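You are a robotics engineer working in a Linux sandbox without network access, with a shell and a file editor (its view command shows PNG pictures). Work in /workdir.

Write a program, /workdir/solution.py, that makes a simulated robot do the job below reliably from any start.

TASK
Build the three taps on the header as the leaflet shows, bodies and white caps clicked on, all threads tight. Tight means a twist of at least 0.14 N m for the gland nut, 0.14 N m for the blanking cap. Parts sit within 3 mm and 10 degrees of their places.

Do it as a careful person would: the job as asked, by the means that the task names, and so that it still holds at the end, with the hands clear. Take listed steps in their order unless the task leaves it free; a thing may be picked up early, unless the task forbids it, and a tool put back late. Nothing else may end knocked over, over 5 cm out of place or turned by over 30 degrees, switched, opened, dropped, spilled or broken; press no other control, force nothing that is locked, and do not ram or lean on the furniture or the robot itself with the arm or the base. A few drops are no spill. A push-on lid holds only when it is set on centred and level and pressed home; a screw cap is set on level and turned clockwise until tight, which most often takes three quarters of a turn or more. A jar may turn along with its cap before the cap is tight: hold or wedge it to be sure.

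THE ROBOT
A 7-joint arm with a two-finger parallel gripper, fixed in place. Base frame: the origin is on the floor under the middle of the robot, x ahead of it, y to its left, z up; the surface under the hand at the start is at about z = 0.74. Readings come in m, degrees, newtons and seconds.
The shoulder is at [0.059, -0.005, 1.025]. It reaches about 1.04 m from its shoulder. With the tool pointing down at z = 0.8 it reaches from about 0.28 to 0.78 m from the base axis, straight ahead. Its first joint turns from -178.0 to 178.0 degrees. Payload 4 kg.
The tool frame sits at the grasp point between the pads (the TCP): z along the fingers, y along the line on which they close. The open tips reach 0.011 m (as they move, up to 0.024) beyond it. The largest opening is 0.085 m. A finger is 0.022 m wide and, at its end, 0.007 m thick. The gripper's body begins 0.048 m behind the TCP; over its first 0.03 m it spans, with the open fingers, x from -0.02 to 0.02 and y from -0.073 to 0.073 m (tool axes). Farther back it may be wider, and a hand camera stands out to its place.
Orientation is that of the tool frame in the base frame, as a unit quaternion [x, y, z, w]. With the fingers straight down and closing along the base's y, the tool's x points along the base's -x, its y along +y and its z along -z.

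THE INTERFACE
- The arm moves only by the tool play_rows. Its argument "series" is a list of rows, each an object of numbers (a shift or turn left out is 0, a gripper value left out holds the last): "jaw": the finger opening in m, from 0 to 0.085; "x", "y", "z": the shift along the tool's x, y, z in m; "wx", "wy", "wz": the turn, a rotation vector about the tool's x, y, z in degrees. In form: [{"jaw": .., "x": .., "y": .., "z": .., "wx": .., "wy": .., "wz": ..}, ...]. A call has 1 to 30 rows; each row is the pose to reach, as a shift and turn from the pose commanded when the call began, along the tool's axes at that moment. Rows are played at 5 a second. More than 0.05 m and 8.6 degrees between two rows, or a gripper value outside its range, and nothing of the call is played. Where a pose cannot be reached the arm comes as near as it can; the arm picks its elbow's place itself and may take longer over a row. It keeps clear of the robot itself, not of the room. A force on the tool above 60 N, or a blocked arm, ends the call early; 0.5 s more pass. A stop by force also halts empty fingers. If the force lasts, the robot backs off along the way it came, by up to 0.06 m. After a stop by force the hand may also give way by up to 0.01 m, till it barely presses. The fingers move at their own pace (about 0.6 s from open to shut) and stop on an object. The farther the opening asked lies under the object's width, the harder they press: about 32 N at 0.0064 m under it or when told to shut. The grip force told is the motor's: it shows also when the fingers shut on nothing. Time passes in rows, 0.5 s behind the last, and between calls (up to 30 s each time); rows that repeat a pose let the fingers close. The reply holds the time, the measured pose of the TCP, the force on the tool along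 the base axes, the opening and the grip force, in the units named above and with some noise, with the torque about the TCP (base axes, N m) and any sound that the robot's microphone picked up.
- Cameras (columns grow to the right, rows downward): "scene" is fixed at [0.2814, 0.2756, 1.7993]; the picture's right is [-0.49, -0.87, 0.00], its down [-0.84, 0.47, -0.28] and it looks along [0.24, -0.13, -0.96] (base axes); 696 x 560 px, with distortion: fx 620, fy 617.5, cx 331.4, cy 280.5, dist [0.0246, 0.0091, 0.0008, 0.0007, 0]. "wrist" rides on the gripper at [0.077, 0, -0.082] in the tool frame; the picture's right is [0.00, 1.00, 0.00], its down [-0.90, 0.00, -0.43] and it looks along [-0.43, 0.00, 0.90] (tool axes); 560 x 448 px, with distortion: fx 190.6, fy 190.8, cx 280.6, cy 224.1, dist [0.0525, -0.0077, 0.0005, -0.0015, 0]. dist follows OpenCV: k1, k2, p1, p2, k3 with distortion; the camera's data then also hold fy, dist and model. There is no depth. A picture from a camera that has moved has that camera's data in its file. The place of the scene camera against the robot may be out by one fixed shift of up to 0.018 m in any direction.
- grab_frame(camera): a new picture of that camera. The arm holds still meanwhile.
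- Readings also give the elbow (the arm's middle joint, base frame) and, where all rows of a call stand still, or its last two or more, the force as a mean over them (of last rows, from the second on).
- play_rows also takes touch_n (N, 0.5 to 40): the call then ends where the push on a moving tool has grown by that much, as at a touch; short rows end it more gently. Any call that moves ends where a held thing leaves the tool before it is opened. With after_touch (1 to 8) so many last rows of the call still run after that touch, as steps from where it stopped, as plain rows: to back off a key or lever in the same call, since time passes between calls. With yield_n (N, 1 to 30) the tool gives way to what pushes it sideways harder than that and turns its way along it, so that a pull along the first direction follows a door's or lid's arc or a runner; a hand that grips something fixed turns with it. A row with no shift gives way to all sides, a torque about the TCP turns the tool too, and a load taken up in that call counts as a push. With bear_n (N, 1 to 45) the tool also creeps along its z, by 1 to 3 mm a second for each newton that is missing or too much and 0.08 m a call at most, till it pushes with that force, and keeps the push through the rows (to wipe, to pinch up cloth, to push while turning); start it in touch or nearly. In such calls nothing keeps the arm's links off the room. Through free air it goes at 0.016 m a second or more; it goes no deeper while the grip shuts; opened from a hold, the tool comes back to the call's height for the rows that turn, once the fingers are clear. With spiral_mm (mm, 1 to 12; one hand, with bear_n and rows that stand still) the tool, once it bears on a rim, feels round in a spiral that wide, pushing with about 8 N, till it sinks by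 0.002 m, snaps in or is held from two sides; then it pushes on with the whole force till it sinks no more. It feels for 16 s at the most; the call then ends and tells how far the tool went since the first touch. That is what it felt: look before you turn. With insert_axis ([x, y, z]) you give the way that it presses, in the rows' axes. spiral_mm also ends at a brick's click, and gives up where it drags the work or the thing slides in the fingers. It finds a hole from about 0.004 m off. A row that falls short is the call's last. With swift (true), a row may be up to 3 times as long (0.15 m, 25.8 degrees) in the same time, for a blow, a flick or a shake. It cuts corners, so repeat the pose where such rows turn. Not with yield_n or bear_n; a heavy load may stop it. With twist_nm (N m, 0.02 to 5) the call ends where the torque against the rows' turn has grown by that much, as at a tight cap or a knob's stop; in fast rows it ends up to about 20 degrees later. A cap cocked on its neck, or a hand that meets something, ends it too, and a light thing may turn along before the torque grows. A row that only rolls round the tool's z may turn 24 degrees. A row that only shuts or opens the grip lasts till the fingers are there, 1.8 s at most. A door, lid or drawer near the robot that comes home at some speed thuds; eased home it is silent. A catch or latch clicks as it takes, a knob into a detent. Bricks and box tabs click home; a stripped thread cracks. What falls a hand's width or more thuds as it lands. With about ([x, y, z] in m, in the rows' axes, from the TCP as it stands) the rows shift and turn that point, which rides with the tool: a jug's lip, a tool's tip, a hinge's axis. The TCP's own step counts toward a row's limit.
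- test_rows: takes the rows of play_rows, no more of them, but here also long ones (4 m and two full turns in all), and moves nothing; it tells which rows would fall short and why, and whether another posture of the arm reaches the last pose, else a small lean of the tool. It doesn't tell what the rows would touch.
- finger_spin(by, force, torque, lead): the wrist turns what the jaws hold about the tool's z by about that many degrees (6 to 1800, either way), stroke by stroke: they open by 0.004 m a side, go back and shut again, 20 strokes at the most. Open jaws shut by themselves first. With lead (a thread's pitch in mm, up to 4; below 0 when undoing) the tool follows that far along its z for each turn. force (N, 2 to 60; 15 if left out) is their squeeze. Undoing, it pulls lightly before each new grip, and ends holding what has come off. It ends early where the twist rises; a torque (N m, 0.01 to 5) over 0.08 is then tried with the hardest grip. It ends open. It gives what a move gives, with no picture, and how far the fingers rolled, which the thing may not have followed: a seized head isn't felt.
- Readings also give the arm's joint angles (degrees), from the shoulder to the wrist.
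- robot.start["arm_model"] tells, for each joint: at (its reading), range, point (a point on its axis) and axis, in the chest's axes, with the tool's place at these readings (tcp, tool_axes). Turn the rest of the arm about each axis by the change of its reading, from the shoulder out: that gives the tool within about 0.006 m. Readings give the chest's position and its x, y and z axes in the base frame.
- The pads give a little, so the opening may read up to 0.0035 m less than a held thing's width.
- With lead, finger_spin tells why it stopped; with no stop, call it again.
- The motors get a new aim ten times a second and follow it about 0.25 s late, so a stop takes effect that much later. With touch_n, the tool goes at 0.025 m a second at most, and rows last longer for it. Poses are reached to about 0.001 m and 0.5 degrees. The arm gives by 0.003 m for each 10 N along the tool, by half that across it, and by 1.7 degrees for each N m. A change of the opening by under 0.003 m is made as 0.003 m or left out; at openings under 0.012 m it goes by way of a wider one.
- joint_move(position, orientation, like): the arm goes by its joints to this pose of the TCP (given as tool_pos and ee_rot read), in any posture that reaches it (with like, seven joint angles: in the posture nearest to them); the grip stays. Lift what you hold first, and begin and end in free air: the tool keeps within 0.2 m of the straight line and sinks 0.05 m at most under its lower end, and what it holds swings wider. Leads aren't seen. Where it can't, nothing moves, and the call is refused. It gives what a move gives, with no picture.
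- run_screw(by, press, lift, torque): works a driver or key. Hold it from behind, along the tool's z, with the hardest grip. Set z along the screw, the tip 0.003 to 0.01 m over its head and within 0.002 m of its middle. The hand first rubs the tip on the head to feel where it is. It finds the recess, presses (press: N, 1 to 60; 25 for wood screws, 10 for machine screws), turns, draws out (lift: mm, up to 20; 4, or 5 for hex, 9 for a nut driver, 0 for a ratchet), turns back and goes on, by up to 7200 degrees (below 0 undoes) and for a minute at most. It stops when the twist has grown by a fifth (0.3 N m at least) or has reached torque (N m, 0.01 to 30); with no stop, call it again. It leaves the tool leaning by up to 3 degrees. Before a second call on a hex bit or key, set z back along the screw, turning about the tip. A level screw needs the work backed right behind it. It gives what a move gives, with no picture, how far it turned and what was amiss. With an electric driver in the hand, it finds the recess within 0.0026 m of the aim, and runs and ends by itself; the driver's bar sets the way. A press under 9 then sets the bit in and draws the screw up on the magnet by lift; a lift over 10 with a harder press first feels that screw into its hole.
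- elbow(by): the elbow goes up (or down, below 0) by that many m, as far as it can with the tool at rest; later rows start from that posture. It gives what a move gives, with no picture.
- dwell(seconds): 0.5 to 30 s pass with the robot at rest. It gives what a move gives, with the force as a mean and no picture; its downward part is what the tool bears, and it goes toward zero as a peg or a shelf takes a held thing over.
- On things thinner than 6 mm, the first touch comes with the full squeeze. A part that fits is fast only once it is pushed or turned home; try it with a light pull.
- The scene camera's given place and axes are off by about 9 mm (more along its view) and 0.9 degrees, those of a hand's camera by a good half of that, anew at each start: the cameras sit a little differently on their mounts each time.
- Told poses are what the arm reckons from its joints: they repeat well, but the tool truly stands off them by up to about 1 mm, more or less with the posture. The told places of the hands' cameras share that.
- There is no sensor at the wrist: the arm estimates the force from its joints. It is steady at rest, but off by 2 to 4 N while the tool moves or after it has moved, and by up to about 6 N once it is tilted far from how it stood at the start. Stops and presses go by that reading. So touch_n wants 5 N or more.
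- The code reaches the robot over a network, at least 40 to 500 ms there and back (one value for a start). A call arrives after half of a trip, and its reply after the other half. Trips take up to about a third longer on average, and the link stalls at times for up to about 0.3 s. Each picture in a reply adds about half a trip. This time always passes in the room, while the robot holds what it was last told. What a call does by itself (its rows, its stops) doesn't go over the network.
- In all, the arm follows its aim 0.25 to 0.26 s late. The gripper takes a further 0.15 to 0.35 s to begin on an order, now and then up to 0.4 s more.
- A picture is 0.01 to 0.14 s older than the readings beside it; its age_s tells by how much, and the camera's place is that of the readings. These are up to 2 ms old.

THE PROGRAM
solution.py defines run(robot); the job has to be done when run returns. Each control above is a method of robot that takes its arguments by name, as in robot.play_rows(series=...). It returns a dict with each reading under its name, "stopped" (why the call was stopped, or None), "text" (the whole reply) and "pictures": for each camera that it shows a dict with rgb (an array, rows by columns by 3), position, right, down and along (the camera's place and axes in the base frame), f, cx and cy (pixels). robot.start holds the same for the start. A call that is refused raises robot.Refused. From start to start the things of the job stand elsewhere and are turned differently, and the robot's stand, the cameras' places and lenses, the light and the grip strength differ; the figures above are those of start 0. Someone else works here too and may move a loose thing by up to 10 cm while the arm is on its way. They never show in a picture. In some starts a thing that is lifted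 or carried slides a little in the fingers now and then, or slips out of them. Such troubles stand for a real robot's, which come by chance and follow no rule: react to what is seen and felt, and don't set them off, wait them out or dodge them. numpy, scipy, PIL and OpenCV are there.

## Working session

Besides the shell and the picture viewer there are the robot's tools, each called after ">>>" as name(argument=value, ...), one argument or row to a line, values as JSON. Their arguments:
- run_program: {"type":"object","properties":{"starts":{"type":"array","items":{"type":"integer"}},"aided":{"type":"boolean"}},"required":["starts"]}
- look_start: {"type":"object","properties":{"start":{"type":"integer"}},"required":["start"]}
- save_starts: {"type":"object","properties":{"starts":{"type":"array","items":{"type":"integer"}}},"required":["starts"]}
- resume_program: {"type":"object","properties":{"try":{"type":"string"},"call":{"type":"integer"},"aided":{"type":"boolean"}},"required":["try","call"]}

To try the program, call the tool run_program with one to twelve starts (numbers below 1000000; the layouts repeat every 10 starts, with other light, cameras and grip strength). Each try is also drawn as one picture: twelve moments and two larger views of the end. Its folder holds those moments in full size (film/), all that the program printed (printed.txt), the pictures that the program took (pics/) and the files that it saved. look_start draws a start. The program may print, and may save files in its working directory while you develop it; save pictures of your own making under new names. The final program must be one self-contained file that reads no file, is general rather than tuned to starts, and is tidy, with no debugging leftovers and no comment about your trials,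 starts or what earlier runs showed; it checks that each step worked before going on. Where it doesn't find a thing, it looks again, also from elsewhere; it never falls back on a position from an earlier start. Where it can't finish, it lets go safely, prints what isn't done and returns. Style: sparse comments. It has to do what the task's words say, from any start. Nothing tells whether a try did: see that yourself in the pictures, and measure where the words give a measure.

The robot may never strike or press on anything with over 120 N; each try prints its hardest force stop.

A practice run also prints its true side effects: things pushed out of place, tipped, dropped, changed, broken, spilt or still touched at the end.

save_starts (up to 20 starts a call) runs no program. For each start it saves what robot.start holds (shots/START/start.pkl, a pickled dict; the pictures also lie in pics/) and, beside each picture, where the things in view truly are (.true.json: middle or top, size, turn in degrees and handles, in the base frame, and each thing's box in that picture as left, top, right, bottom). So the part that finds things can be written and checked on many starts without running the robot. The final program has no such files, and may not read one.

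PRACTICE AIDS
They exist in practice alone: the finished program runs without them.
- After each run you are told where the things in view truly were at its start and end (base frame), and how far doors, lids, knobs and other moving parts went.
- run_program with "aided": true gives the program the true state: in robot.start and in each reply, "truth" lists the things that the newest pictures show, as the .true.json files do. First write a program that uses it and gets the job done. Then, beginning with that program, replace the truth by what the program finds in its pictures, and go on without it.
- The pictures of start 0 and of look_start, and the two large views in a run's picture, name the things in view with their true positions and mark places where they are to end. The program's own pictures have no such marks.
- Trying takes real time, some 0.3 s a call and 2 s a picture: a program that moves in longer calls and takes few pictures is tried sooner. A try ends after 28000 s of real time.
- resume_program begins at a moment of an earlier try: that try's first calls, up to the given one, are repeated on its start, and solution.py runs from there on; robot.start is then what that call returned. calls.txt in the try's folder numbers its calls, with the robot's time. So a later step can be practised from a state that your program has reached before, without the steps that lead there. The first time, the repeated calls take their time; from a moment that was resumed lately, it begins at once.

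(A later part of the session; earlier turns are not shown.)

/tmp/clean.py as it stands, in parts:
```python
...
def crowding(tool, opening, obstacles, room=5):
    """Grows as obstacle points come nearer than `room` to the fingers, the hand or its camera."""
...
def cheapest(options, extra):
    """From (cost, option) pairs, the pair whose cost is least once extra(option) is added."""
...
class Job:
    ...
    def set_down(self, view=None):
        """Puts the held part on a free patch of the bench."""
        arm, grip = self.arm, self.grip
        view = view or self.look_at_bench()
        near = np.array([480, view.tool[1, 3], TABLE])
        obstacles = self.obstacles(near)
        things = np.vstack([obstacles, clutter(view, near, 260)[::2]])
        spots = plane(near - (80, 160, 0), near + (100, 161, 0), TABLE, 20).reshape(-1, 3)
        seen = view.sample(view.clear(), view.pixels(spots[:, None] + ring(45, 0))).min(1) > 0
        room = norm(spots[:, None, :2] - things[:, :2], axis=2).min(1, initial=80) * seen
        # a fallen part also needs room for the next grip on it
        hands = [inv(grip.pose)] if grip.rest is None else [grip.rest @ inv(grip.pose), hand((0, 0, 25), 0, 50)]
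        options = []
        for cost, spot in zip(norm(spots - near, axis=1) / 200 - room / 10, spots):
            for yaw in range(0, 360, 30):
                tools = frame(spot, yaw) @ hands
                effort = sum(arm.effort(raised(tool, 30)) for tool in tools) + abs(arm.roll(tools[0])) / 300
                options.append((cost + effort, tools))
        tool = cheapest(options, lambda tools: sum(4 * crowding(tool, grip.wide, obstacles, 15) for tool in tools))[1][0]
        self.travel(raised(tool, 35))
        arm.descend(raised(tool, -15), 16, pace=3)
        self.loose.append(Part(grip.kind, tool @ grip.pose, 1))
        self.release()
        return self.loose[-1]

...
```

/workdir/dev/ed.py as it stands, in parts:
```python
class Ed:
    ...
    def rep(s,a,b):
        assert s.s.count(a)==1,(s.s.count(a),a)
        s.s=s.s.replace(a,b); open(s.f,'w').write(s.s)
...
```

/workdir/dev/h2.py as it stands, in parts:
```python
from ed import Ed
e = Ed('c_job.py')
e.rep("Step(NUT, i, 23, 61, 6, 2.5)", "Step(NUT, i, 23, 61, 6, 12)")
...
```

```bash
cd /workdir/dev && cat > h3.py <<'EOF'
from ed import Ed
e = Ed('c_job.py')
e.rep("""        tool = cheapest(options, lambda tools: sum(4 * crowding(tool, grip.wide, obstacles, 15) for tool in tools))[1][0]
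""", """        tool = cheapest(options, lambda tools: sum(4 * crowding(one, grip.wide, obstacles, 15) for one in tools))[1][0]
""")
EOF
python h3.py; cd ..; src/final /tmp/clean.py; src/build
```

```text
unused run
1516 lines
```

>>> run_program(
  starts=[72,73,75,76,77,78,79,81,84,90,89,70],
  aided=true,
)

```text
start 72: the program ran to its end; ended at 1296 s after 602 calls; force stops 0; side effects: none; picture: runs/036_start72/film.png
truly, at the start (base frame, m): tap header middle [0.575, -0.03, 0.775], turned -90.0 degrees; outlet seal middle [0.517, 0.331, 0.748], turned -89.0 degrees; tap spindle middle [0.52, -0.23, 0.772], turned -90.0 degrees; red wing handle middle [0.776, -0.135, 0.747], turned -153.0 degrees; outlet seal middle [0.519, 0.251, 0.748], turned -89.0 degrees; tap spindle middle [0.52, -0.31, 0.772], turned -90.0 degrees; blue wing handle middle [0.721, -0.271, 0.751], turned 19.0 degrees; outlet seal middle [0.521, 0.171, 0.748], turned -89.0 degrees; tap spindle middle [0.52, -0.39, 0.772], turned -90.0 degrees; orange wing handle middle [0.791, -0.223, 0.751], turned 12.0 degrees; tap body middle [0.684, 0.37, 0.769], turned 42.0 degrees; gland nut middle [0.699, -0.383, 0.752], turned 76.0 degrees; handle cap middle [0.785, -0.291, 0.751], turned -139.0 degrees; tap body middle [0.604, 0.261, 0.769], turned 21.0 degrees; gland nut middle [0.65, -0.317, 0.752], turned -173.0 degrees; handle cap middle [0.695, -0.141, 0.747], turned 158.0 degrees
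truly, at the end (base frame, m): tap header middle [0.575, -0.03, 0.775], turned -90.0 degrees; red wing handle middle [0.59, 0.078, 0.856], turned 90.0 degrees; outlet seal middle [0.59, 0.078, 0.79], turned -146.0 degrees; blue wing handle middle [0.59, 0.002, 0.856], turned -90.0 degrees; outlet seal middle [0.59, -0.074, 0.79], turned -110.0 degrees; orange wing handle middle [0.59, -0.074, 0.856], turned -90.0 degrees; tap body middle [0.569, 0.078, 0.819], turned -90.0 degrees; gland nut middle [0.59, -0.074, 0.841], turned 46.0 degrees; handle cap middle [0.59, 0.078, 0.871], turned 161.0 degrees; tap body middle [0.569, 0.002, 0.819], turned -90.0 degrees; gland nut middle [0.59, 0.078, 0.841], turned -157.0 degrees; handle cap middle [0.59, 0.002, 0.871], turned 172.0 degrees; tap body middle [0.569, -0.074, 0.819], turned -90.0 degrees; gland nut middle [0.59, 0.002, 0.841], turned 115.0 degrees; handle cap middle [0.59, -0.074, 0.871], turned -171.0 degrees; blanking cap middle [0.59, -0.142, 0.805], turned 163.0 degrees

start 73: the program ran to its end; ended at 1323 s after 619 calls; force stops 0; side effects: none; picture: runs/036_start73/film.png
truly, at the start (base frame, m): tap header middle [0.636, -0.09, 0.775], turned -20.0 degrees; outlet seal middle [0.524, 0.238, 0.748], turned -91.0 degrees; tap spindle middle [0.52, -0.33, 0.772], turned -90.0 degrees; red wing handle middle [0.69, -0.237, 0.747], turned 98.0 degrees; outlet seal middle [0.522, 0.158, 0.748], turned -91.0 degrees; tap spindle middle [0.52, -0.41, 0.772], turned -90.0 degrees; blue wing handle middle [0.74, -0.442, 0.751], turned 27.0 degrees; outlet seal middle [0.52, 0.078, 0.748], turned -91.0 degrees; tap spindle middle [0.52, -0.49, 0.772], turned -90.0 degrees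; orange wing handle middle [0.636, -0.48, 0.751], turned 123.0 degrees; tap body middle [0.713, 0.268, 0.769], turned -148.0 degrees; gland nut middle [0.747, -0.317, 0.752], turned -95.0 degrees; handle cap middle [0.75, -0.253, 0.747], turned -102.0 degrees; tap body middle [0.625, 0.16, 0.769], turned -11.0 degrees; gland nut middle [0.58, -0.41, 0.752], turned -90.0 degrees; handle cap middle [0.58, -0.348, 0.751], turned -110.0 degrees
truly, at the end (base frame, m): tap header middle [0.636, -0.09, 0.775], turned -20.0 degrees; outlet seal middle [0.54, -0.039, 0.79], turned -72.0 degrees; red wing handle middle [0.539, -0.039, 0.856], turned 160.0 degrees; outlet seal middle [0.682, -0.09, 0.79], turned -120.0 degrees; blue wing handle middle [0.611, -0.065, 0.856], turned 160.0 degrees; outlet seal middle [0.611, -0.065, 0.79], turned 177.0 degrees; orange wing handle middle [0.682, -0.09, 0.856], turned 160.0 degrees; tap body middle [0.532, -0.059, 0.819], turned -19.0 degrees; gland nut middle [0.682, -0.091, 0.841], turned -24.0 degrees; handle cap middle [0.682, -0.091, 0.871], turned -92.0 degrees; tap body middle [0.604, -0.085, 0.819], turned -20.0 degrees; gland nut middle [0.611, -0.065, 0.841], turned -64.0 degrees; handle cap middle [0.611, -0.065, 0.871], turned -85.0 degrees; tap body middle [0.675, -0.11, 0.819], turned -22.0 degrees; gland nut middle [0.539, -0.039, 0.841], turned 66.0 degrees; handle cap middle [0.539, -0.039, 0.871], turned 133.0 degrees

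start 75: the program ran to its end; ended at 1656 s after 665 calls; force stops 0; side effects: none; picture: runs/036_start75/film.png
truly, at the start (base frame, m): tap header middle [0.573, -0.132, 0.775], turned -90.0 degrees; outlet seal middle [0.521, 0.251, 0.748], turned -91.0 degrees; tap spindle middle [0.52, -0.33, 0.772], turned -90.0 degrees; red wing handle middle [0.764, -0.484, 0.751], turned 162.0 degrees; outlet seal middle [0.52, 0.171, 0.748], turned -91.0 degrees; tap spindle middle [0.52, -0.41, 0.772], turned -90.0 degrees; blue wing handle middle [0.703, -0.251, 0.747], turned 153.0 degrees; outlet seal middle [0.519, 0.091, 0.748], turned -91.0 degrees; tap spindle middle [0.52, -0.49, 0.772], turned -90.0 degrees; orange wing handle middle [0.638, -0.404, 0.751], turned 82.0 degrees; tap body middle [0.722, 0.13, 0.769], turned 16.0 degrees; gland nut middle [0.767, -0.39, 0.752], turned -173.0 degrees; handle cap middle [0.704, -0.184, 0.747], turned -103.0 degrees; tap body middle [0.596, 0.158, 0.769], turned -127.0 degrees; gland nut middle [0.67, -0.334, 0.752], turned -1.0 degrees; handle cap middle [0.74, -0.435, 0.751], turned -123.0 degrees
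truly, at the end (base frame, m): tap header middle [0.573, -0.132, 0.775], turned -90.0 degrees; outlet seal middle [0.588, -0.1, 0.79], turned -153.0 degrees; red wing handle middle [0.588, -0.024, 0.856], turned 90.0 degrees; outlet seal middle [0.588, -0.176, 0.79], turned -151.0 degrees; blue wing handle middle [0.588, -0.1, 0.856], turned 90.0 degrees; orange wing handle middle [0.588, -0.176, 0.856], turned 90.0 degrees; tap body middle [0.567, -0.024, 0.819], turned -90.0 degrees; gland nut middle [0.588, -0.1, 0.841], turned 127.0 degrees; handle cap middle [0.588, -0.176, 0.871], turned -105.0 degrees; tap body middle [0.567, -0.1, 0.819], turned -91.0 degrees; gland nut middle [0.588, -0.024, 0.841], turned 14.0 degrees; handle cap middle [0.588, -0.024, 0.871], turned 173.0 degrees; tap body middle [0.567, -0.176, 0.819], turned -90.0 degrees; gland nut middle [0.588, -0.176, 0.841], turned -76.0 degrees; handle cap middle [0.588, -0.1, 0.871], turned 119.0 degrees; blanking cap middle [0.588, -0.244, 0.805], turned 49.0 degrees

start 76: the program ran to its end; ended at 1556 s after 730 calls; force stops 0; side effects: none; picture: runs/036_start76/film.png
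truly, at the start (base frame, m): tap header middle [0.659, 0.003, 0.775], turned -5.0 degrees; outlet seal middle [0.495, 0.335, 0.748], turned -87.0 degrees; tap spindle middle [0.52, -0.23, 0.772], turned -90.0 degrees; red wing handle middle [0.751, -0.115, 0.747], turned 115.0 degrees; outlet seal middle [0.5, 0.256, 0.748], turned -87.0 degrees; tap spindle middle [0.52, -0.31, 0.772], turned -90.0 degrees; blue wing handle middle [0.734, -0.339, 0.751], turned 121.0 degrees; outlet seal middle [0.505, 0.176, 0.748], turned -87.0 degrees; tap spindle middle [0.52, -0.39, 0.772], turned -90.0 degrees; orange wing handle middle [0.64, -0.23, 0.751], turned -90.0 degrees; tap body middle [0.632, 0.365, 0.769], turned 75.0 degrees; gland nut middle [0.58, -0.23, 0.752], turned -90.0 degrees; handle cap middle [0.7, -0.143, 0.747], turned -148.0 degrees; tap body middle [0.605, 0.225, 0.77], turned 164.0 degrees; gland nut middle [0.636, -0.391, 0.752], turned -122.0 degrees; handle cap middle [0.586, -0.32, 0.751], turned 131.0 degrees
truly, at the end (base frame, m): tap header middle [0.659, 0.003, 0.775], turned -5.0 degrees; outlet seal middle [0.704, 0.014, 0.79], turned -116.0 degrees; red wing handle middle [0.553, 0.027, 0.856], turned 175.0 degrees; outlet seal middle [0.552, 0.027, 0.79], turned -63.0 degrees; blue wing handle middle [0.629, 0.021, 0.856], turned 175.0 degrees; outlet seal middle [0.629, 0.02, 0.79], turned 179.0 degrees; orange wing handle middle [0.704, 0.015, 0.856], turned -5.0 degrees; tap body middle [0.626, 0.0, 0.819], turned -6.0 degrees; gland nut middle [0.704, 0.014, 0.841], turned -20.0 degrees; handle cap middle [0.704, 0.014, 0.871], turned -138.0 degrees; tap body middle [0.702, -0.007, 0.819], turned -5.0 degrees; gland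 nut middle [0.628, 0.021, 0.841], turned -82.0 degrees; handle cap middle [0.628, 0.021, 0.871], turned 171.0 degrees; tap body middle [0.551, 0.006, 0.819], turned -4.0 degrees; gland nut middle [0.552, 0.027, 0.841], turned 18.0 degrees; handle cap middle [0.553, 0.027, 0.871], turned 165.0 degrees

start 77: the program ran to its end; ended at 1522 s after 698 calls; force stops 0; side effects: none; picture: runs/036_start77/film.png
truly, at the start (base frame, m): tap header middle [0.628, 0.024, 0.775], turned -3.0 degrees; outlet seal middle [0.517, 0.375, 0.748], turned -88.0 degrees; tap spindle middle [0.52, -0.18, 0.772], turned -90.0 degrees; red wing handle middle [0.684, -0.33, 0.751], turned -90.0 degrees; outlet seal middle [0.52, 0.295, 0.748], turned -88.0 degrees; tap spindle middle [0.52, -0.26, 0.772], turned -90.0 degrees; blue wing handle middle [0.739, -0.262, 0.751], turned 110.0 degrees; outlet seal middle [0.523, 0.215, 0.748], turned -88.0 degrees; tap spindle middle [0.52, -0.34, 0.772], turned -90.0 degrees; orange wing handle middle [0.715, -0.194, 0.751], turned 14.0 degrees; tap body middle [0.607, 0.443, 0.769], turned -100.0 degrees; gland nut middle [0.635, -0.341, 0.752], turned 71.0 degrees; handle cap middle [0.794, -0.336, 0.751], turned -26.0 degrees; tap body middle [0.72, 0.37, 0.769], turned 94.0 degrees; gland nut middle [0.58, -0.26, 0.752], turned -90.0 degrees; handle cap middle [0.606, -0.207, 0.751], turned -2.0 degrees
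truly, at the end (base frame, m): tap header middle [0.628, 0.024, 0.775], turned -3.0 degrees; outlet seal middle [0.598, 0.041, 0.79], turned -139.0 degrees; red wing handle middle [0.521, 0.045, 0.856], turned -3.0 degrees; outlet seal middle [0.521, 0.045, 0.79], turned -58.0 degrees; blue wing handle middle [0.597, 0.041, 0.856], turned 177.0 degrees; outlet seal middle [0.672, 0.036, 0.79], turned -178.0 degrees; orange wing handle middle [0.673, 0.037, 0.856], turned -3.0 degrees; tap body middle [0.596, 0.02, 0.819], turned -3.0 degrees; gland nut middle [0.597, 0.041, 0.841], turned 114.0 degrees; handle cap middle [0.522, 0.045, 0.871], turned -14.0 degrees; tap body middle [0.52, 0.024, 0.819], turned -3.0 degrees; gland nut middle [0.521, 0.045, 0.841], turned -63.0 degrees; handle cap middle [0.673, 0.037, 0.871], turned 25.0 degrees; tap body middle [0.672, 0.016, 0.819], turned -3.0 degrees; gland nut middle [0.673, 0.037, 0.841], turned 162.0 degrees; handle cap middle [0.597, 0.041, 0.871], turned 71.0 degrees

start 78: the program ran to its end; ended at 1730 s after 856 calls; force stops 0; side effects: none; picture: runs/036_start78/film.png
truly, at the start (base frame, m): tap header middle [0.575, 0.12, 0.775], turned -90.0 degrees; outlet seal middle [0.515, 0.488, 0.748], turned -87.0 degrees; tap spindle middle [0.52, -0.08, 0.772], turned -90.0 degrees; red wing handle middle [0.725, -0.134, 0.751], turned -82.0 degrees; outlet seal middle [0.518, 0.408, 0.748], turned -87.0 degrees; tap spindle middle [0.52, -0.16, 0.772], turned -90.0 degrees; blue wing handle middle [0.685, 0.051, 0.747], turned -74.0 degrees; outlet seal middle [0.522, 0.329, 0.748], turned -87.0 degrees; tap spindle middle [0.52, -0.24, 0.772], turned -90.0 degrees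; orange wing handle middle [0.788, -0.102, 0.751], turned 73.0 degrees; tap body middle [0.601, 0.51, 0.77], turned 58.0 degrees; gland nut middle [0.605, -0.137, 0.752], turned 63.0 degrees; handle cap middle [0.728, 0.041, 0.747], turned -48.0 degrees; tap body middle [0.745, 0.498, 0.769], turned 62.0 degrees; gland nut middle [0.683, -0.211, 0.752], turned -179.0 degrees; handle cap middle [0.791, 0.047, 0.747], turned 25.0 degrees
truly, at the end (base frame, m): tap header middle [0.575, 0.12, 0.775], turned -90.0 degrees; outlet seal middle [0.59, 0.228, 0.79], turned -140.0 degrees; red wing handle middle [0.59, 0.228, 0.856], turned -91.0 degrees; outlet seal middle [0.59, 0.153, 0.79], turned -138.0 degrees; blue wing handle middle [0.59, 0.152, 0.856], turned -91.0 degrees; outlet seal middle [0.59, 0.076, 0.79], turned -44.0 degrees; orange wing handle middle [0.59, 0.076, 0.856], turned 90.0 degrees; tap body middle [0.569, 0.152, 0.819], turned -90.0 degrees; gland nut middle [0.59, 0.076, 0.841], turned 93.0 degrees; handle cap middle [0.59, 0.152, 0.871], turned 147.0 degrees; tap body middle [0.569, 0.228, 0.819], turned -90.0 degrees; gland nut middle [0.59, 0.152, 0.841], turned -149.0 degrees; handle cap middle [0.59, 0.076, 0.871], turned 13.0 degrees; tap body middle [0.569, 0.076, 0.819], turned -90.0 degrees; gland nut middle [0.59, 0.228, 0.841], turned -35.0 degrees; handle cap middle [0.59, 0.228, 0.871], turned 133.0 degrees

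start 79: the program ran to its end; ended at 1336 s after 663 calls; force stops 0; side effects: none; picture: runs/036_start79/film.png
truly, at the start (base frame, m): tap header middle [0.575, -0.03, 0.775], turned -90.0 degrees; outlet seal middle [0.521, 0.339, 0.748], turned -92.0 degrees; tap spindle middle [0.52, -0.23, 0.772], turned -90.0 degrees; red wing handle middle [0.79, -0.272, 0.751], turned 140.0 degrees; outlet seal middle [0.519, 0.259, 0.748], turned -92.0 degrees; tap spindle middle [0.52, -0.31, 0.772], turned -90.0 degrees; blue wing handle middle [0.711, -0.32, 0.751], turned 176.0 degrees; outlet seal middle [0.517, 0.179, 0.748], turned -92.0 degrees; tap spindle middle [0.52, -0.39, 0.772], turned -90.0 degrees; orange wing handle middle [0.574, -0.311, 0.751], turned 37.0 degrees; tap body middle [0.655, 0.378, 0.769], turned 6.0 degrees; gland nut middle [0.698, -0.13, 0.748], turned 6.0 degrees; handle cap middle [0.751, -0.125, 0.747], turned -176.0 degrees; tap body middle [0.751, 0.216, 0.769], turned 130.0 degrees; gland nut middle [0.786, -0.363, 0.752], turned -166.0 degrees; handle cap middle [0.785, -0.121, 0.747], turned -176.0 degrees
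truly, at the end (base frame, m): tap header middle [0.575, -0.03, 0.775], turned -90.0 degrees; outlet seal middle [0.589, -0.074, 0.79], turned -146.0 degrees; red wing handle middle [0.59, 0.078, 0.856], turned 90.0 degrees; outlet seal middle [0.59, 0.078, 0.79], turned -115.0 degrees; blue wing handle middle [0.59, 0.002, 0.856], turned 90.0 degrees; orange wing handle middle [0.59, -0.074, 0.856], turned 90.0 degrees; tap body middle [0.569, 0.078, 0.819], turned -89.0 degrees; gland nut middle [0.59, -0.074, 0.841], turned 6.0 degrees; handle cap middle [0.589, -0.074, 0.871], turned -176.0 degrees; tap body middle [0.569, 0.002, 0.819], turned -90.0 degrees; gland nut middle [0.59, 0.078, 0.841], turned 118.0 degrees; handle cap middle [0.59, 0.078, 0.871], turned 109.0 degrees; tap body middle [0.569, -0.074, 0.819], turned -90.0 degrees; gland nut middle [0.59, 0.002, 0.841], turned 20.0 degrees; handle cap middle [0.59, 0.002, 0.871], turned -160.0 degrees; blanking cap middle [0.59, -0.142, 0.805], turned 122.0 degrees

start 81: the program ran to its end; ended at 1337 s after 646 calls; force stops 0; side effects: none; picture: runs/036_start81/film.png
truly, at the start (base frame, m): tap header middle [0.575, 0.17, 0.775], turned -90.0 degrees; outlet seal middle [0.525, 0.532, 0.748], turned -90.0 degrees; tap spindle middle [0.52, -0.03, 0.772], turned -90.0 degrees; red wing handle middle [0.701, 0.056, 0.747], turned 64.0 degrees; outlet seal middle [0.525, 0.452, 0.748], turned -90.0 degrees; tap spindle middle [0.52, -0.11, 0.772], turned -90.0 degrees; blue wing handle middle [0.757, -0.122, 0.751], turned 173.0 degrees; outlet seal middle [0.525, 0.372, 0.748], turned -90.0 degrees; tap spindle middle [0.52, -0.19, 0.772], turned -90.0 degrees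; orange wing handle middle [0.639, -0.106, 0.751], turned 142.0 degrees; tap body middle [0.557, 0.603, 0.769], turned -129.0 degrees; gland nut middle [0.617, -0.2, 0.752], turned 177.0 degrees; handle cap middle [0.769, 0.015, 0.747], turned 23.0 degrees; tap body middle [0.722, 0.564, 0.769], turned -7.0 degrees; gland nut middle [0.694, -0.181, 0.752], turned -142.0 degrees; handle cap middle [0.77, -0.074, 0.751], turned 62.0 degrees
truly, at the end (base frame, m): tap header middle [0.575, 0.17, 0.775], turned -90.0 degrees; outlet seal middle [0.59, 0.202, 0.79], turned -156.0 degrees; red wing handle middle [0.59, 0.278, 0.856], turned 90.0 degrees; outlet seal middle [0.59, 0.278, 0.79], turned -133.0 degrees; blue wing handle middle [0.59, 0.202, 0.856], turned 90.0 degrees; outlet seal middle [0.59, 0.126, 0.79], turned -106.0 degrees; orange wing handle middle [0.59, 0.126, 0.856], turned 90.0 degrees; tap body middle [0.569, 0.202, 0.819], turned -90.0 degrees; gland nut middle [0.59, 0.278, 0.841], turned -138.0 degrees; handle cap middle [0.59, 0.202, 0.871], turned 38.0 degrees; tap body middle [0.569, 0.279, 0.819], turned -91.0 degrees; gland nut middle [0.59, 0.126, 0.841], turned -112.0 degrees; handle cap middle [0.59, 0.278, 0.871], turned 60.0 degrees; tap body middle [0.569, 0.126, 0.819], turned -90.0 degrees; gland nut middle [0.59, 0.202, 0.841], turned 7.0 degrees; handle cap middle [0.59, 0.126, 0.871], turned -3.0 degrees

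start 84: the program ran to its end; ended at 1339 s after 707 calls; force stops 0; side effects: none; picture: runs/036_start84/film.png
truly, at the start (base frame, m): tap header middle [0.575, -0.03, 0.775], turned -90.0 degrees; outlet seal middle [0.525, 0.332, 0.748], turned -90.0 degrees; tap spindle middle [0.52, -0.23, 0.772], turned -90.0 degrees; red wing handle middle [0.679, -0.398, 0.751], turned -106.0 degrees; outlet seal middle [0.525, 0.252, 0.748], turned -90.0 degrees; tap spindle middle [0.52, -0.31, 0.772], turned -90.0 degrees; blue wing handle middle [0.58, -0.324, 0.751], turned -86.0 degrees; outlet seal middle [0.525, 0.172, 0.748], turned -90.0 degrees; tap spindle middle [0.52, -0.39, 0.772], turned -90.0 degrees; orange wing handle middle [0.609, -0.401, 0.751], turned 115.0 degrees; tap body middle [0.703, 0.342, 0.769], turned -59.0 degrees; gland nut middle [0.734, -0.147, 0.748], turned 83.0 degrees; handle cap middle [0.659, -0.244, 0.751], turned -78.0 degrees; tap body middle [0.601, 0.246, 0.769], turned -75.0 degrees; gland nut middle [0.727, -0.086, 0.748], turned 134.0 degrees; handle cap middle [0.754, -0.403, 0.751], turned -78.0 degrees
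truly, at the end (base frame, m): tap header middle [0.575, -0.03, 0.775], turned -90.0 degrees; red wing handle middle [0.59, 0.078, 0.856], turned -90.0 degrees; outlet seal middle [0.59, 0.079, 0.79], turned -145.0 degrees; blue wing handle middle [0.59, 0.002, 0.856], turned -90.0 degrees; outlet seal middle [0.59, -0.073, 0.79], turned -117.0 degrees; orange wing handle middle [0.59, -0.074, 0.856], turned 90.0 degrees; tap body middle [0.569, 0.079, 0.819], turned -92.0 degrees; gland nut middle [0.59, -0.074, 0.841], turned 83.0 degrees; handle cap middle [0.59, -0.074, 0.871], turned -63.0 degrees; tap body middle [0.569, 0.002, 0.819], turned -91.0 degrees; gland nut middle [0.59, 0.002, 0.841], turned 134.0 degrees; handle cap middle [0.59, 0.002, 0.871], turned -123.0 degrees; tap body middle [0.569, -0.074, 0.819], turned -91.0 degrees; gland nut middle [0.59, 0.078, 0.841], turned 173.0 degrees; handle cap middle [0.59, 0.078, 0.871], turned -10.0 degrees; blanking cap middle [0.59, -0.142, 0.805], turned -120.0 degrees

start 90: the program ran to its end; ended at 1243 s after 624 calls; force stops 0; side effects: none; picture: runs/036_start90/film.png
truly, at the start (base frame, m): tap header middle [0.529, 0.141, 0.775], turned -11.0 degrees; outlet seal middle [0.525, 0.482, 0.748], turned -90.0 degrees; tap spindle middle [0.52, -0.08, 0.772], turned -90.0 degrees; red wing handle middle [0.787, -0.116, 0.751], turned 153.0 degrees; outlet seal middle [0.525, 0.402, 0.748], turned -90.0 degrees; tap spindle middle [0.52, -0.16, 0.772], turned -90.0 degrees; blue wing handle middle [0.646, -0.201, 0.751], turned 22.0 degrees; outlet seal middle [0.525, 0.322, 0.748], turned -90.0 degrees; tap spindle middle [0.52, -0.24, 0.772], turned -90.0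 degrees; orange wing handle middle [0.706, -0.082, 0.751], turned 165.0 degrees; tap body middle [0.746, 0.341, 0.769], turned 66.0 degrees; gland nut middle [0.796, 0.009, 0.748], turned -120.0 degrees; handle cap middle [0.65, -0.135, 0.751], turned -168.0 degrees; tap body middle [0.592, 0.551, 0.769], turned 89.0 degrees; gland nut middle [0.794, -0.186, 0.752], turned 148.0 degrees; handle cap middle [0.718, -0.036, 0.747], turned 170.0 degrees
truly, at the end (base frame, m): tap header middle [0.529, 0.141, 0.775], turned -11.0 degrees; outlet seal middle [0.427, 0.177, 0.79], turned -72.0 degrees; red wing handle middle [0.426, 0.178, 0.856], turned 169.0 degrees; outlet seal middle [0.501, 0.162, 0.79], turned -107.0 degrees; blue wing handle middle [0.501, 0.163, 0.856], turned -12.0 degrees; outlet seal middle [0.576, 0.148, 0.79], turned -162.0 degrees; orange wing handle middle [0.575, 0.147, 0.856], turned 168.0 degrees; tap body middle [0.422, 0.157, 0.819], turned -11.0 degrees; gland nut middle [0.426, 0.178, 0.841], turned -102.0 degrees; handle cap middle [0.427, 0.178, 0.871], turned -128.0 degrees; tap body middle [0.497, 0.142, 0.819], turned -11.0 degrees; gland nut middle [0.501, 0.163, 0.841], turned 136.0 degrees; handle cap middle [0.575, 0.147, 0.871], turned -112.0 degrees; tap body middle [0.571, 0.127, 0.819], turned -11.0 degrees; gland nut middle [0.575, 0.147, 0.841], turned -50.0 degrees; handle cap middle [0.501, 0.162, 0.871], turned 42.0 degrees

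start 89: the program ran to its end; ended at 1672 s after 695 calls; force stops 0; side effects: header seal2 is still touched; picture: runs/036_start89/film.png
truly, at the start (base frame, m): tap header middle [0.575, -0.03, 0.775], turned -90.0 degrees; outlet seal middle [0.521, 0.34, 0.748], turned -92.0 degrees; tap spindle middle [0.52, -0.23, 0.772], turned -90.0 degrees; red wing handle middle [0.79, -0.272, 0.751], turned 140.0 degrees; outlet seal middle [0.519, 0.26, 0.748], turned -92.0 degrees; tap spindle middle [0.52, -0.31, 0.772], turned -90.0 degrees; blue wing handle middle [0.711, -0.32, 0.751], turned 176.0 degrees; outlet seal middle [0.516, 0.18, 0.748], turned -92.0 degrees; tap spindle middle [0.52, -0.39, 0.772], turned -90.0 degrees; orange wing handle middle [0.574, -0.311, 0.751], turned 37.0 degrees; tap body middle [0.654, 0.378, 0.769], turned 6.0 degrees; gland nut middle [0.698, -0.129, 0.748], turned 6.0 degrees; handle cap middle [0.751, -0.124, 0.747], turned -176.0 degrees; tap body middle [0.751, 0.217, 0.769], turned 130.0 degrees; gland nut middle [0.786, -0.363, 0.752], turned -166.0 degrees; handle cap middle [0.785, -0.12, 0.747], turned -176.0 degrees
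truly, at the end (base frame, m): tap header middle [0.575, -0.03, 0.775], turned -90.0 degrees; outlet seal middle [0.59, 0.002, 0.79], turned 179.0 degrees; tap spindle middle [0.52, -0.23, 0.772], turned -90.0 degrees; red wing handle middle [0.79, -0.272, 0.751], turned 140.0 degrees; outlet seal middle [0.59, 0.079, 0.79], turned -167.0 degrees; tap spindle middle [0.52, -0.31, 0.772], turned -90.0 degrees; blue wing handle middle [0.711, -0.32, 0.751], turned 176.0 degrees; outlet seal middle [0.479, 0.0, 1.019], turned -77.0 degrees; tap spindle middle [0.52, -0.39, 0.772], turned -90.0 degrees; orange wing handle middle [0.574, -0.311, 0.751], turned 37.0 degrees; tap body middle [0.654, 0.378, 0.769], turned 6.0 degrees; gland nut middle [0.698, -0.129, 0.748], turned 6.0 degrees; handle cap middle [0.751, -0.124, 0.747], turned -176.0 degrees; tap body middle [0.751, 0.217, 0.769], turned 130.0 degrees; gland nut middle [0.786, -0.363, 0.752], turned -166.0 degrees; handle cap middle [0.785, -0.12, 0.747], turned -176.0 degrees

start 70: the program ran to its end; ended at 1842 s after 813 calls; force stops 0; side effects: none; picture: runs/036_start70/film.png
truly, at the start (base frame, m): tap header middle [0.529, 0.141, 0.775], turned -11.0 degrees; outlet seal middle [0.525, 0.482, 0.748], turned -90.0 degrees; tap spindle middle [0.52, -0.08, 0.772], turned -90.0 degrees; red wing handle middle [0.787, -0.116, 0.751], turned 153.0 degrees; outlet seal middle [0.525, 0.402, 0.748], turned -90.0 degrees; tap spindle middle [0.52, -0.16, 0.772], turned -90.0 degrees; blue wing handle middle [0.646, -0.201, 0.751], turned 22.0 degrees; outlet seal middle [0.525, 0.322, 0.748], turned -90.0 degrees; tap spindle middle [0.52, -0.24, 0.772], turned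 -90.0 degrees; orange wing handle middle [0.706, -0.082, 0.751], turned 165.0 degrees; tap body middle [0.746, 0.341, 0.769], turned 66.0 degrees; gland nut middle [0.796, 0.009, 0.748], turned -120.0 degrees; handle cap middle [0.65, -0.135, 0.751], turned -168.0 degrees; tap body middle [0.592, 0.551, 0.769], turned 89.0 degrees; gland nut middle [0.794, -0.186, 0.752], turned 148.0 degrees; handle cap middle [0.718, -0.036, 0.747], turned 170.0 degrees
truly, at the end (base frame, m): tap header middle [0.529, 0.141, 0.775], turned -11.0 degrees; outlet seal middle [0.426, 0.177, 0.79], turned -62.0 degrees; red wing handle middle [0.426, 0.177, 0.856], turned 169.0 degrees; outlet seal middle [0.5, 0.162, 0.79], turned -111.0 degrees; blue wing handle middle [0.5, 0.162, 0.856], turned -11.0 degrees; outlet seal middle [0.575, 0.147, 0.79], turned -169.0 degrees; orange wing handle middle [0.575, 0.147, 0.856], turned 168.0 degrees; tap body middle [0.571, 0.127, 0.819], turned -10.0 degrees; gland nut middle [0.5, 0.162, 0.841], turned -102.0 degrees; handle cap middle [0.426, 0.177, 0.871], turned -135.0 degrees; tap body middle [0.422, 0.157, 0.819], turned -11.0 degrees; gland nut middle [0.426, 0.177, 0.841], turned 136.0 degrees; handle cap middle [0.575, 0.147, 0.871], turned -110.0 degrees; tap body middle [0.496, 0.142, 0.819], turned -11.0 degrees; gland nut middle [0.575, 0.147, 0.841], turned -50.0 degrees; handle cap middle [0.5, 0.162, 0.871], turned 44.0 degrees
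```

```bash
cd /workdir/dev; ./sm 036 160 | grep -v '^LAST\|calibrated\|^  trouble'
```

```text
#### /workdir/runs/036_start70
  step =========== body on the HOT outlet t=210 #107
    # 118 STOP stopped in row 5: the held thing left the tool; the commanded pose is now the measured one
body on the HOT outlet: stopped in row 5: the held thing left the tool; the commanded pose is now the measured one
    # 182 STOP stopped in row 6: the held thing left the tool; the commanded pose is now the measured one
    # 182 ['heard: thud']
body on the HOT outlet: stopped in row 6: the held thing left the tool; the commanded pose is now the measured one
  set down t=588 #247 p=[383.9 329.3 764.5] psi=-30 F=[-0.1  1.4  1.6] Mz=0.19 op=34.3 gf=20.7  room=80.00
  step =========== body on the COLD outlet t=660 #283
    # 294 STOP stopped in row 4: the held thing left the tool; the commanded pose is now the measured one
body on the COLD outlet: stopped in row 4: the held thing left the tool; the commanded pose is now the measured one
  step =========== blanking cap on the spare outlet t=1669 #745
The three taps are built and the spare outlet is capped.
#### /workdir/runs/036_start72
  step =========== blanking cap on the spare outlet t=1100 #523
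The three taps are built and the spare outlet is capped.
#### /workdir/runs/036_start73
  step =========== blanking cap on the spare outlet t=1123 #532
The three taps are built and the spare outlet is capped.
#### /workdir/runs/036_start75
  step =========== body on the COLD outlet t=252 #115
body on the COLD outlet: the body is no longer there
  set down t=455 #180 p=[419.6 -18.8 766.7] psi=-90 F=[-1.1 -0.9  2.7] Mz=-0.14 op=34.3 gf=42.1  room=80.00
  step =========== blanking cap on the spare outlet t=1462 #597
The three taps are built and the spare outlet is capped.
#### /workdir/runs/036_start76
  step =========== body on the COLD outlet t=208 #115
    # 126 STOP stopped in row 5: the held thing left the tool; the commanded pose is now the measured one
body on the COLD outlet: stopped in row 5: the held thing left the tool; the commanded pose is now the measured one
  set down t=391 #191 p=[539.9 299.9 775.5] psi=30 F=[-1.6 -0.6  1. ] Mz=0.3 op=50.4 gf=39.9  room=74.24
  set down t=453 #212 p=[400.7  76.2 764.4] psi=90 F=[ 1.5 -3.2 -1.1] Mz=0.1 op=34.3 gf=39.3  room=80.00
body on the COLD outlet: the body is no longer there
  step =========== blanking cap on the spare outlet t=1385 #658
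The three taps are built and the spare outlet is capped.
#### /workdir/runs/036_start77
  step =========== blanking cap on the spare outlet t=1253 #573
The three taps are built and the spare outlet is capped.
#### /workdir/runs/036_start78
  step =========== seal on the RINSE outlet t=144 #76
    # 87 STOP stopped in row 14: the held thing left the tool; the commanded pose is now the measured one
seal on the RINSE outlet: stopped in row 14: the held thing left the tool; the commanded pose is now the measured one
  step =========== white cap on the COLD outlet t=1104 #537
white cap on the COLD outlet: it has slid in the fingers
  set down t=1138 #556 p=[417.9 177.  764.7] psi=-10 F=[-1.1 -0.5  0.6] Mz=0.07 op=13.6 gf=9.9  room=80.00
  set down t=1230 #597 p=[420.   80.9 766.3] psi=90 F=[-0.5 -1.4  2.3] Mz=0.08 op=15.6 gf=21.3  room=80.00
  step =========== white cap on the RINSE outlet t=1314 #646
white cap on the RINSE outlet: no white cap is to be seen
white cap on the RINSE outlet: the fingers missed the white cap
  set down t=1491 #736 p=[399.8  14.2 765.5] psi=-90 F=[-0.9 -1.2  0.1] Mz=0.37 op=16.8 gf=19.3  room=80.00
  step =========== blanking cap on the spare outlet t=1556 #778
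The three taps are built and the spare outlet is capped.
#### /workdir/runs/036_start79
  step =========== blanking cap on the spare outlet t=1119 #559
The three taps are built and the spare outlet is capped.
#### /workdir/runs/036_start81
  step =========== blanking cap on the spare outlet t=1126 #548
The three taps are built and the spare outlet is capped.
#### /workdir/runs/036_start84
  step =========== blanking cap on the spare outlet t=1143 #614
The three taps are built and the spare outlet is capped.
#### /workdir/runs/036_start89
  step =========== seal on the COLD outlet t=110 #52
seal on the COLD outlet: it is not on the outlet
    # 117 STOP stopped in row 7: the held thing left the tool; the commanded pose is now the measured one
    # 117 ['heard: thud']
seal on the COLD outlet: stopped in row 7: the held thing left the tool; the commanded pose is now the measured one
  step =========== seal on the RINSE outlet t=428 #192
seal on the RINSE outlet: no seal is to be seen
seal on the RINSE outlet: the fingers missed the seal
seal on the RINSE outlet: the fingers missed the seal
seal on the RINSE outlet: the fingers missed the seal
seal on the RINSE outlet: no seal is to be seen
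seal on the RINSE outlet: the fingers missed the seal
seal on the RINSE outlet: no seal is to be seen
seal on the RINSE outlet: the fingers missed the seal
seal on the RINSE outlet: the fingers missed the seal
seal on the RINSE outlet: the fingers missed the seal
Stopped: the seal on the RINSE outlet could not be fitted
Not done: seal on the RINSE outlet; body on the HOT outlet; body on the COLD outlet; body on the RINSE outlet; spindle on the HOT outlet; spindle on the COLD ou
#### /workdir/runs/036_start90
  step =========== blanking cap on the spare outlet t=1061 #543
The three taps are built and the spare outlet is capped.
```

```bash
cd /workdir/dev; ./st 036 89 'seal on the RINSE' 70 170 | grep -v stock
```

```text
  step =========== seal on the RINSE outlet t=428 #192
seal on the RINSE outlet: no seal is to be seen
  trouble t=428 #192 p=[590.8   2.1 843.8] psi=-90 F=[ 1.4  0.2 -0.7] Mz=0.11 op=45.6 gf=0.0 False
  header #200 [590.9   2.5 809.6   0.   -0.  -90. ] d [0.1 0.2 0. ] 0.72
  suspects #236 1 0.53 [ 380.1 -201.1  756.4] t90
  examined #246  0.64 [ 380.2 -201.2  756.8] t90 TRUE[ 379. -201.  757.] y173.0 t90
  plan cost 3.1 psi -97 lean -30 w 36.0 crowd 0.0
  gripped t=578 #251 p=[ 378.8 -214.   774.3] psi=-97 F=[1.  0.8 0.8] Mz=0.11 op=29.1 gf=1.5 
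seal on the RINSE outlet: the fingers missed the seal
  trouble t=578 #251 p=[ 378.8 -214.   774.3] psi=-97 F=[1.  0.8 0.8] Mz=0.11 op=29.1 gf=1.5 False
  header #259 [590.9   2.3 809.6   0.   -0.  -90. ] d [ 0.2  0.  -0.1] 0.72
  suspects #295 1 0.53 [ 380.6 -201.5  756.5] t90
  examined #305  0.62 [ 380.6 -201.2  757.2] t90 TRUE[ 380. -201.  757.] y173.0 t90
  plan cost 3.2 psi 83 lean 45 w 36.0 crowd 0.0
  gripped t=726 #310 p=[ 379.1 -216.   773.6] psi=83 F=[-0.4  0.9  1.7] Mz=-0.15 op=27.6 gf=1.5 
seal on the RINSE outlet: the fingers missed the seal
  trouble t=726 #310 p=[ 379.1 -216.   773.6] psi=83 F=[-0.4  0.9  1.7] Mz=-0.15 op=27.6 gf=1.5 False
  header #318 [590.9   2.5 809.6   0.   -0.  -89.9] d [-0.2  0.   0.1] 0.72
  suspects #354 1 0.52 [ 380.9 -202.   756. ] t90
  examined #364  0.62 [ 381.1 -201.5  756.9] t90 TRUE[ 380. -201.  757.] y173.0 t90
  plan cost 6.1 psi -97 lean -30 w 36.0 crowd 0.0
  gripped t=870 #369 p=[ 379.  -214.1  774.8] psi=-97 F=[-0.3  1.2  2.6] Mz=0.04 op=27.6 gf=2.7 
seal on the RINSE outlet: the fingers missed the seal
  trouble t=870 #369 p=[ 379.  -214.1  774.8] psi=-97 F=[-0.3  1.2  2.6] Mz=0.04 op=27.6 gf=2.7 False
  header #377 [590.9   2.7 809.6   0.   -0.  -90. ] d [-0.2  0.  -0. ] 0.72
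  suspects #414 1 
seal on the RINSE outlet: no seal is to be seen
  trouble t=954 #414 p=[310.1 429.3 964.2] psi=-0 F=[ 0.2  2.1 -0.4] Mz=-0.01 op=0.0 gf=31.2 False
  header #421 [590.5   2.6 809.6   0.   -0.  -89.9] d [ 0.1 -0.4  0.1] 0.72
  suspects #458 1 0.54 [ 380.6 -201.7  756.3] t90
  examined #468  0.62 [ 380.8 -201.5  756.8] t90 TRUE[ 380. -201.  757.] y173.0 t90
  plan cost 3.2 psi 83 lean -20 w 36.0 crowd 0.0
  gripped t=1126 #473 p=[ 381.5 -189.   775.4] psi=83 F=[0.1 0.8 1.2] Mz=-0.02 op=29.6 gf=2.2 
seal on the RINSE outlet: the fingers missed the seal
  trouble t=1126 #473 p=[ 381.5 -189.   775.4] psi=83 F=[0.1 0.8 1.2] Mz=-0.02 op=29.6 gf=2.2 False
  header #481 [591.    2.4 809.6   0.   -0.  -90. ] d [ 0.1  0.5 -0.1] 0.73
  suspects #517 1 
seal on the RINSE outlet: no seal is to be seen
  trouble t=1210 #517 p=[309.4 430.1 965. ] psi=-0 F=[0.5 2.4 0.6] Mz=-0.26 op=0.0 gf=31.7 False
  header #524 [590.9   2.7 809.6   0.   -0.  -90. ] d [-0.3 -0.2  0. ] 0.71
  suspects #560 1 0.52 [ 380.8 -201.5  756.2] t90
  examined #570  0.61 [ 381.1 -201.4  756.9] t90 TRUE[ 380. -201.  757.] y173.0 t90
  plan cost 3.2 psi -97 lean 55 w 36.0 crowd 0.0
  gripped t=1385 #575 p=[ 382.8 -186.8  771.2] psi=-97 F=[ 0.9  2.2 -0.6] Mz=-0.23 op=29.1 gf=1.5 
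seal on the RINSE outlet: the fingers missed the seal
  trouble t=1385 #575 p=[ 382.8 -186.8  771.2] psi=-97 F=[ 0.9  2.2 -0.6] Mz=-0.23 op=29.1 gf=1.5 False
  header #583 [590.8   2.7 809.6   0.   -0.  -90. ] d [-0.  -0.1  0. ] 0.72
  suspects #619 1 0.52 [ 381.8 -201.5  756.3] t89
  examined #629  0.63 [ 381.7 -201.3  756.8] t90 TRUE[ 381. -201.  757.] y173.0 t90
  plan cost 6.2 psi 83 lean -25 w 36.0 crowd 0.0
  gripped t=1528 #634 p=[ 383.6 -189.1  775.1] psi=83 F=[ 0.7  1.2 -0.5] Mz=0.01 op=29.6 gf=1.8 
seal on the RINSE outlet: the fingers missed the seal
  trouble t=1528 #634 p=[ 383.6 -189.1  775.1] psi=83 F=[ 0.7  1.2 -0.5] Mz=0.01 op=29.6 gf=1.8 False
  header #642 [590.9   2.6 809.6   0.   -0.  -90. ] d [0.1 0.1 0. ] 0.73
```

```bash
cd /workdir/dev; ./st 036 89 'seal on the COLD' 40 190 | grep -v stock; echo ...; grep -v '^$' ../runs/036_start89/printed.txt | tail -12 | cut -c1-200 | grep -v stock; tail -12 ../runs/036_start89/calls.txt | cut -c1-250; cat lg.py
```

```text
  step =========== seal on the COLD outlet t=110 #52
  sight #54 0.85[517.2 180.1 743.6] 0.85[517.2 180.1 743.6] 0.85[517.2 180.1 743.6] 0.05[492.3 162.6 743.6]
  plan cost 0.3 psi -60 lean -0 w 11 crowd 0.5
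  pick #58 0.65 [517.1 180.1 743.6   0.   -0.   -0. ] TRUE[516. 180. 748.] y-92.0 t0
  gripped t=124 #61 p=[506.4 173.8 772.1] psi=-60 F=[-0.2  1.7  0.6] Mz=-0.02 op=10.4 gf=30.6 
  hold score=0.54
  stands #64 psi -90 dH [ 0.  -0.2] 0.61 mid [590.9   2.6 829.7] TRUE[590.   2. 831.] y-122.0 t1
  touch t=133 #66 p=[577.4   2.3 834.3] psi=-90 F=[-0.1  2.1  0.2] Mz=0.11 op=10.4 gf=29.9  short=0.20 off [-0.5 -0.1]
  inspect #70 0.03 gap 24.5 turn 0.0 tilt 0 TRUE[620.   2. 822.] y-122.0 t1
seal on the COLD outlet: it is not on the outlet
  trouble t=138 #70 p=[590.6   2.3 843.6] psi=-90 F=[0.5 2.1 0.5] Mz=-0.13 op=44.8 gf=0.0 False
  header #78 [591.    2.3 809.6   0.   -0.  -90.1] d [ 0.2  0.3 -0.1] 0.71
  inspect #80 0.03 gap 17.0 turn 90.2 tilt 17 TRUE[619.   3. 821.] y-122.0 t1
  suspects #116 1 
    # 117 STOP stopped in row 7: the held thing left the tool; the commanded pose is now the measured one
    # 117 ['heard: thud']
seal on the COLD outlet: stopped in row 7: the held thing left the tool; the commanded pose is now the measured one
  trouble t=261 #117 p=[ 382.5 -183.8  923.5] psi=32 F=[ 0.3  0.4 -1.1] Mz=-0.02 op=0.0 gf=21.9 False
  header #125 [590.7   2.6 809.6   0.   -0.  -90. ] d [-0.3 -0.3  0. ] 0.69
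  inspect #127 0.00 gap -0.3 turn -0.0 tilt 0 
  suspects #163 2 0.75 [521.7 340.7 747.6] t0
  examined #174  0.81 [522.  340.  747.3] t1 TRUE[521. 340. 748.] y-92.0 t0
  sight #176 0.87[522.  339.9 743.6] 0.87[522.  339.9 743.6] 0.87[522.  339.9 743.6]
  plan cost 0.0 psi 10 lean -0 w 11 crowd 0.0
  pick #180 0.61 [521.9 339.9 743.6  -0.   -0.   -0. ] TRUE[521. 340. 748.] y-92.0 t0
  gripped t=413 #183 p=[524.5 327.5 772.2] psi=10 F=[ 0.6 -0.1  0.5] Mz=-0.12 op=10.4 gf=29.0 
  stands #186 psi -95 dH [-0.1 -0.4] 0.62 mid [590.    2.8 829.4] TRUE[589.   2. 831.] y164.0 t4
  touch t=424 #188 p=[578.    3.1 834.2] psi=-95 F=[-0.1  0.9  0.9] Mz=-0.03 op=10.4 gf=29.2  short=0.00 off [ 0.1 -0.2]
  inspect #192 0.43 gap -0.0 turn -0.0 tilt 0 TRUE[590.   2. 790.] y179.0 t0
  step =========== seal on the RINSE outlet t=428 #192
seal on the RINSE outlet: no seal is to be seen
  trouble t=428 #192 p=[590.8   2.1 843.8] psi=-90 F=[ 1.4  0.2 -0.7] Mz=0.11 op=45.6 gf=0.0 False
  header #200 [590.9   2.5 809.6   0.   -0.  -90. ] d [0.1 0.2 0. ] 0.72
  suspects #236 1 0.53 [ 380.1 -201.1  756.4] t90
...
  trouble t=1528 #634 p=[ 383.6 -189.1  775.1] psi=83 F=[ 0.7  1.2 -0.5] Mz=0.01 op=29.6 gf=1.8 False
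  header #642 [590.9   2.6 809.6   0.   -0.  -90. ] d [0.1 0.1 0. ] 0.73
  suspects #678 1 0.55 [ 382.2 -201.8  756. ] t90
  examined #688  0.62 [ 382.3 -201.6  756.9] t90 TRUE[ 381. -202.  757.] y173.0 t90
  plan cost 6.2 psi -97 lean 55 w 36.0 crowd 0.0
  gripped t=1666 #693 p=[ 384.  -187.1  771.5] psi=-97 F=[ 0.9  1.1 -2.2] Mz=0.02 op=29.1 gf=1.7 
seal on the RINSE outlet: the fingers missed the seal
  trouble t=1666 #693 p=[ 384.  -187.1  771.5] psi=-97 F=[ 0.9  1.1 -2.2] Mz=0.02 op=29.1 gf=1.7 False
Stopped: the seal on the RINSE outlet could not be fitted
Not done: seal on the RINSE outlet; body on the HOT outlet; body on the COLD outlet; body on the RINSE outlet; spindle on the HOT outlet; spindle on the COLD outlet; spindle on the RINSE outlet; gland
684 1642.4 s grab_frame
685 1645.2 s play_rows
686 1645.3 s grab_frame
687 1650.5 s play_rows
688 1650.7 s grab_frame
689 1653.7 s play_rows
690 1653.9 s grab_frame
691 1659.3 s play_rows
692 1664.5 s play_rows
693 1666.0 s play_rows
694 1671.3 s play_rows
695 1672.2 s joint_move
import sys,time,glob,pickle; sys.path.insert(0,'/workdir/src')
from c_job import *
from vw import grid,bright
np.set_printoptions(precision=1,suppress=True,linewidth=200)
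def six(T): return np.r_[T[:3, 3], Rotation.from_matrix(T[:3, :3]).as_rotvec(degrees=True)]
KINDS={k.name:k for k in [SEAL,BODY,SPINDLE,NUT,CAP,BLANK]+HANDLES}
def P(o):
    T=frame(1000*np.array(o['tool_pos'])); T[:3,:3]=Rotation.from_quat(o['ee_rot']).as_matrix(); return T
class Run:
    def __init__(s,n,st='*'):
        s.dir=glob.glob(f'/workdir/runs/{int(n):03d}_start{st}')[0]
        s.log,s.notes=pickle.load(open(glob.glob(s.dir+'/**/log.pkl',recursive=True)[0],'rb'))
        c=[d for w,i,d in s.notes if w=='calibrated']
        s.mount=c[0]['mount'] if c else frame((77, 0, -82), pitch=-25.475) @ frame(yaw=90); s.header=c[0]['header'] if c else None
        s.pics=[i+1 for i,l in enumerate(s.log) if l[0]=='grab_frame']
    def view(s,n):
        pic=dict(s.log[n-1][2]['pictures']['wrist']); pic['rgb']=cv2.imdecode(pic['rgb'],1)
        o=[l[2] for l in s.log[:n] if l[2].get('tool_pos') is not None][-1]
        v=View(pic,P(o),o['opening']*1000,s.mount); v.truth=s.log[n-1][2].get('truth'); v.n=n; return v
    def last(s,n,k): return [s.view(i) for i in [i for i in s.pics if i<=n][-k:]]
    def get(s,what,kind=''): return [(i,d) for w,i,d in s.notes if w==what and kind in d.get('kind','')]
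def face(v,at,half,n=300,draw=(),txt='',g=.6,pts=None):
    at=np.array(at,float); c=v.camera[:3,3]; d=unit(at-c); r=unit(-v.camera[:3,0]+d*(v.camera[:3,0]@d)); dn=np.cross(d,r)
    q=(np.arange(n)-(n-1)/2)/n*2*half
    uv=v.pixels(at+q[None,:,None]*r+q[:,None,None]*dn); im=bright(np.clip(v.sample(v.rgb,uv,cv2.INTER_CUBIC),0,999),g).copy()
    def dots(X,col):
        X=X-c; X=X*(((at-c)@d)/(X@d))[:,None]+c-at
        for u in np.c_[X@r,X@dn]/(2*half)*n+(n-1)/2: cv2.circle(im,tuple(int(a) for a in np.clip(u*16,-1e6,1e6)),6,col,-1,cv2.LINE_AA,4)
    for (so,po),col in zip(draw,[(255,0,255),(0,255,255),(255,255,0)]): dots(moved(po,v.outline(so,po)[0]),col)
    if pts is not None: dots(pts,(255,0,0))
    cv2.putText(im,f'{v.n} {txt}',(3,12),0,.42,(0,255,0)); return im
def calls(r,a,b):
    for i in range(a,b+1):
        n,k,o=r.log[i-1]
        if o.get('tool_pos') is None: print(i,n); continue
        T=P(o); print(i,n,len(k.get('series',[])),{x:y for x,y in k.items() if x in('touch_n','twist_nm')},T[:3,3],'psi %.0f'%bearing(T[:,0]),'op %.1f'%(o['opening']*1000),o['grasp_force'],o['contact_force'],o['moment'][2],(o.get('stopped') or '')[:40])
def show(ims,cols=4):
    ims=ims+[np.zeros_like(ims[0])]*(-len(ims)%cols)
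    cv2.imwrite('/workdir/v/a.png',np.vstack([np.hstack(ims[i:i+cols]) for i in range(0,len(ims),cols)])[...,::-1])
```

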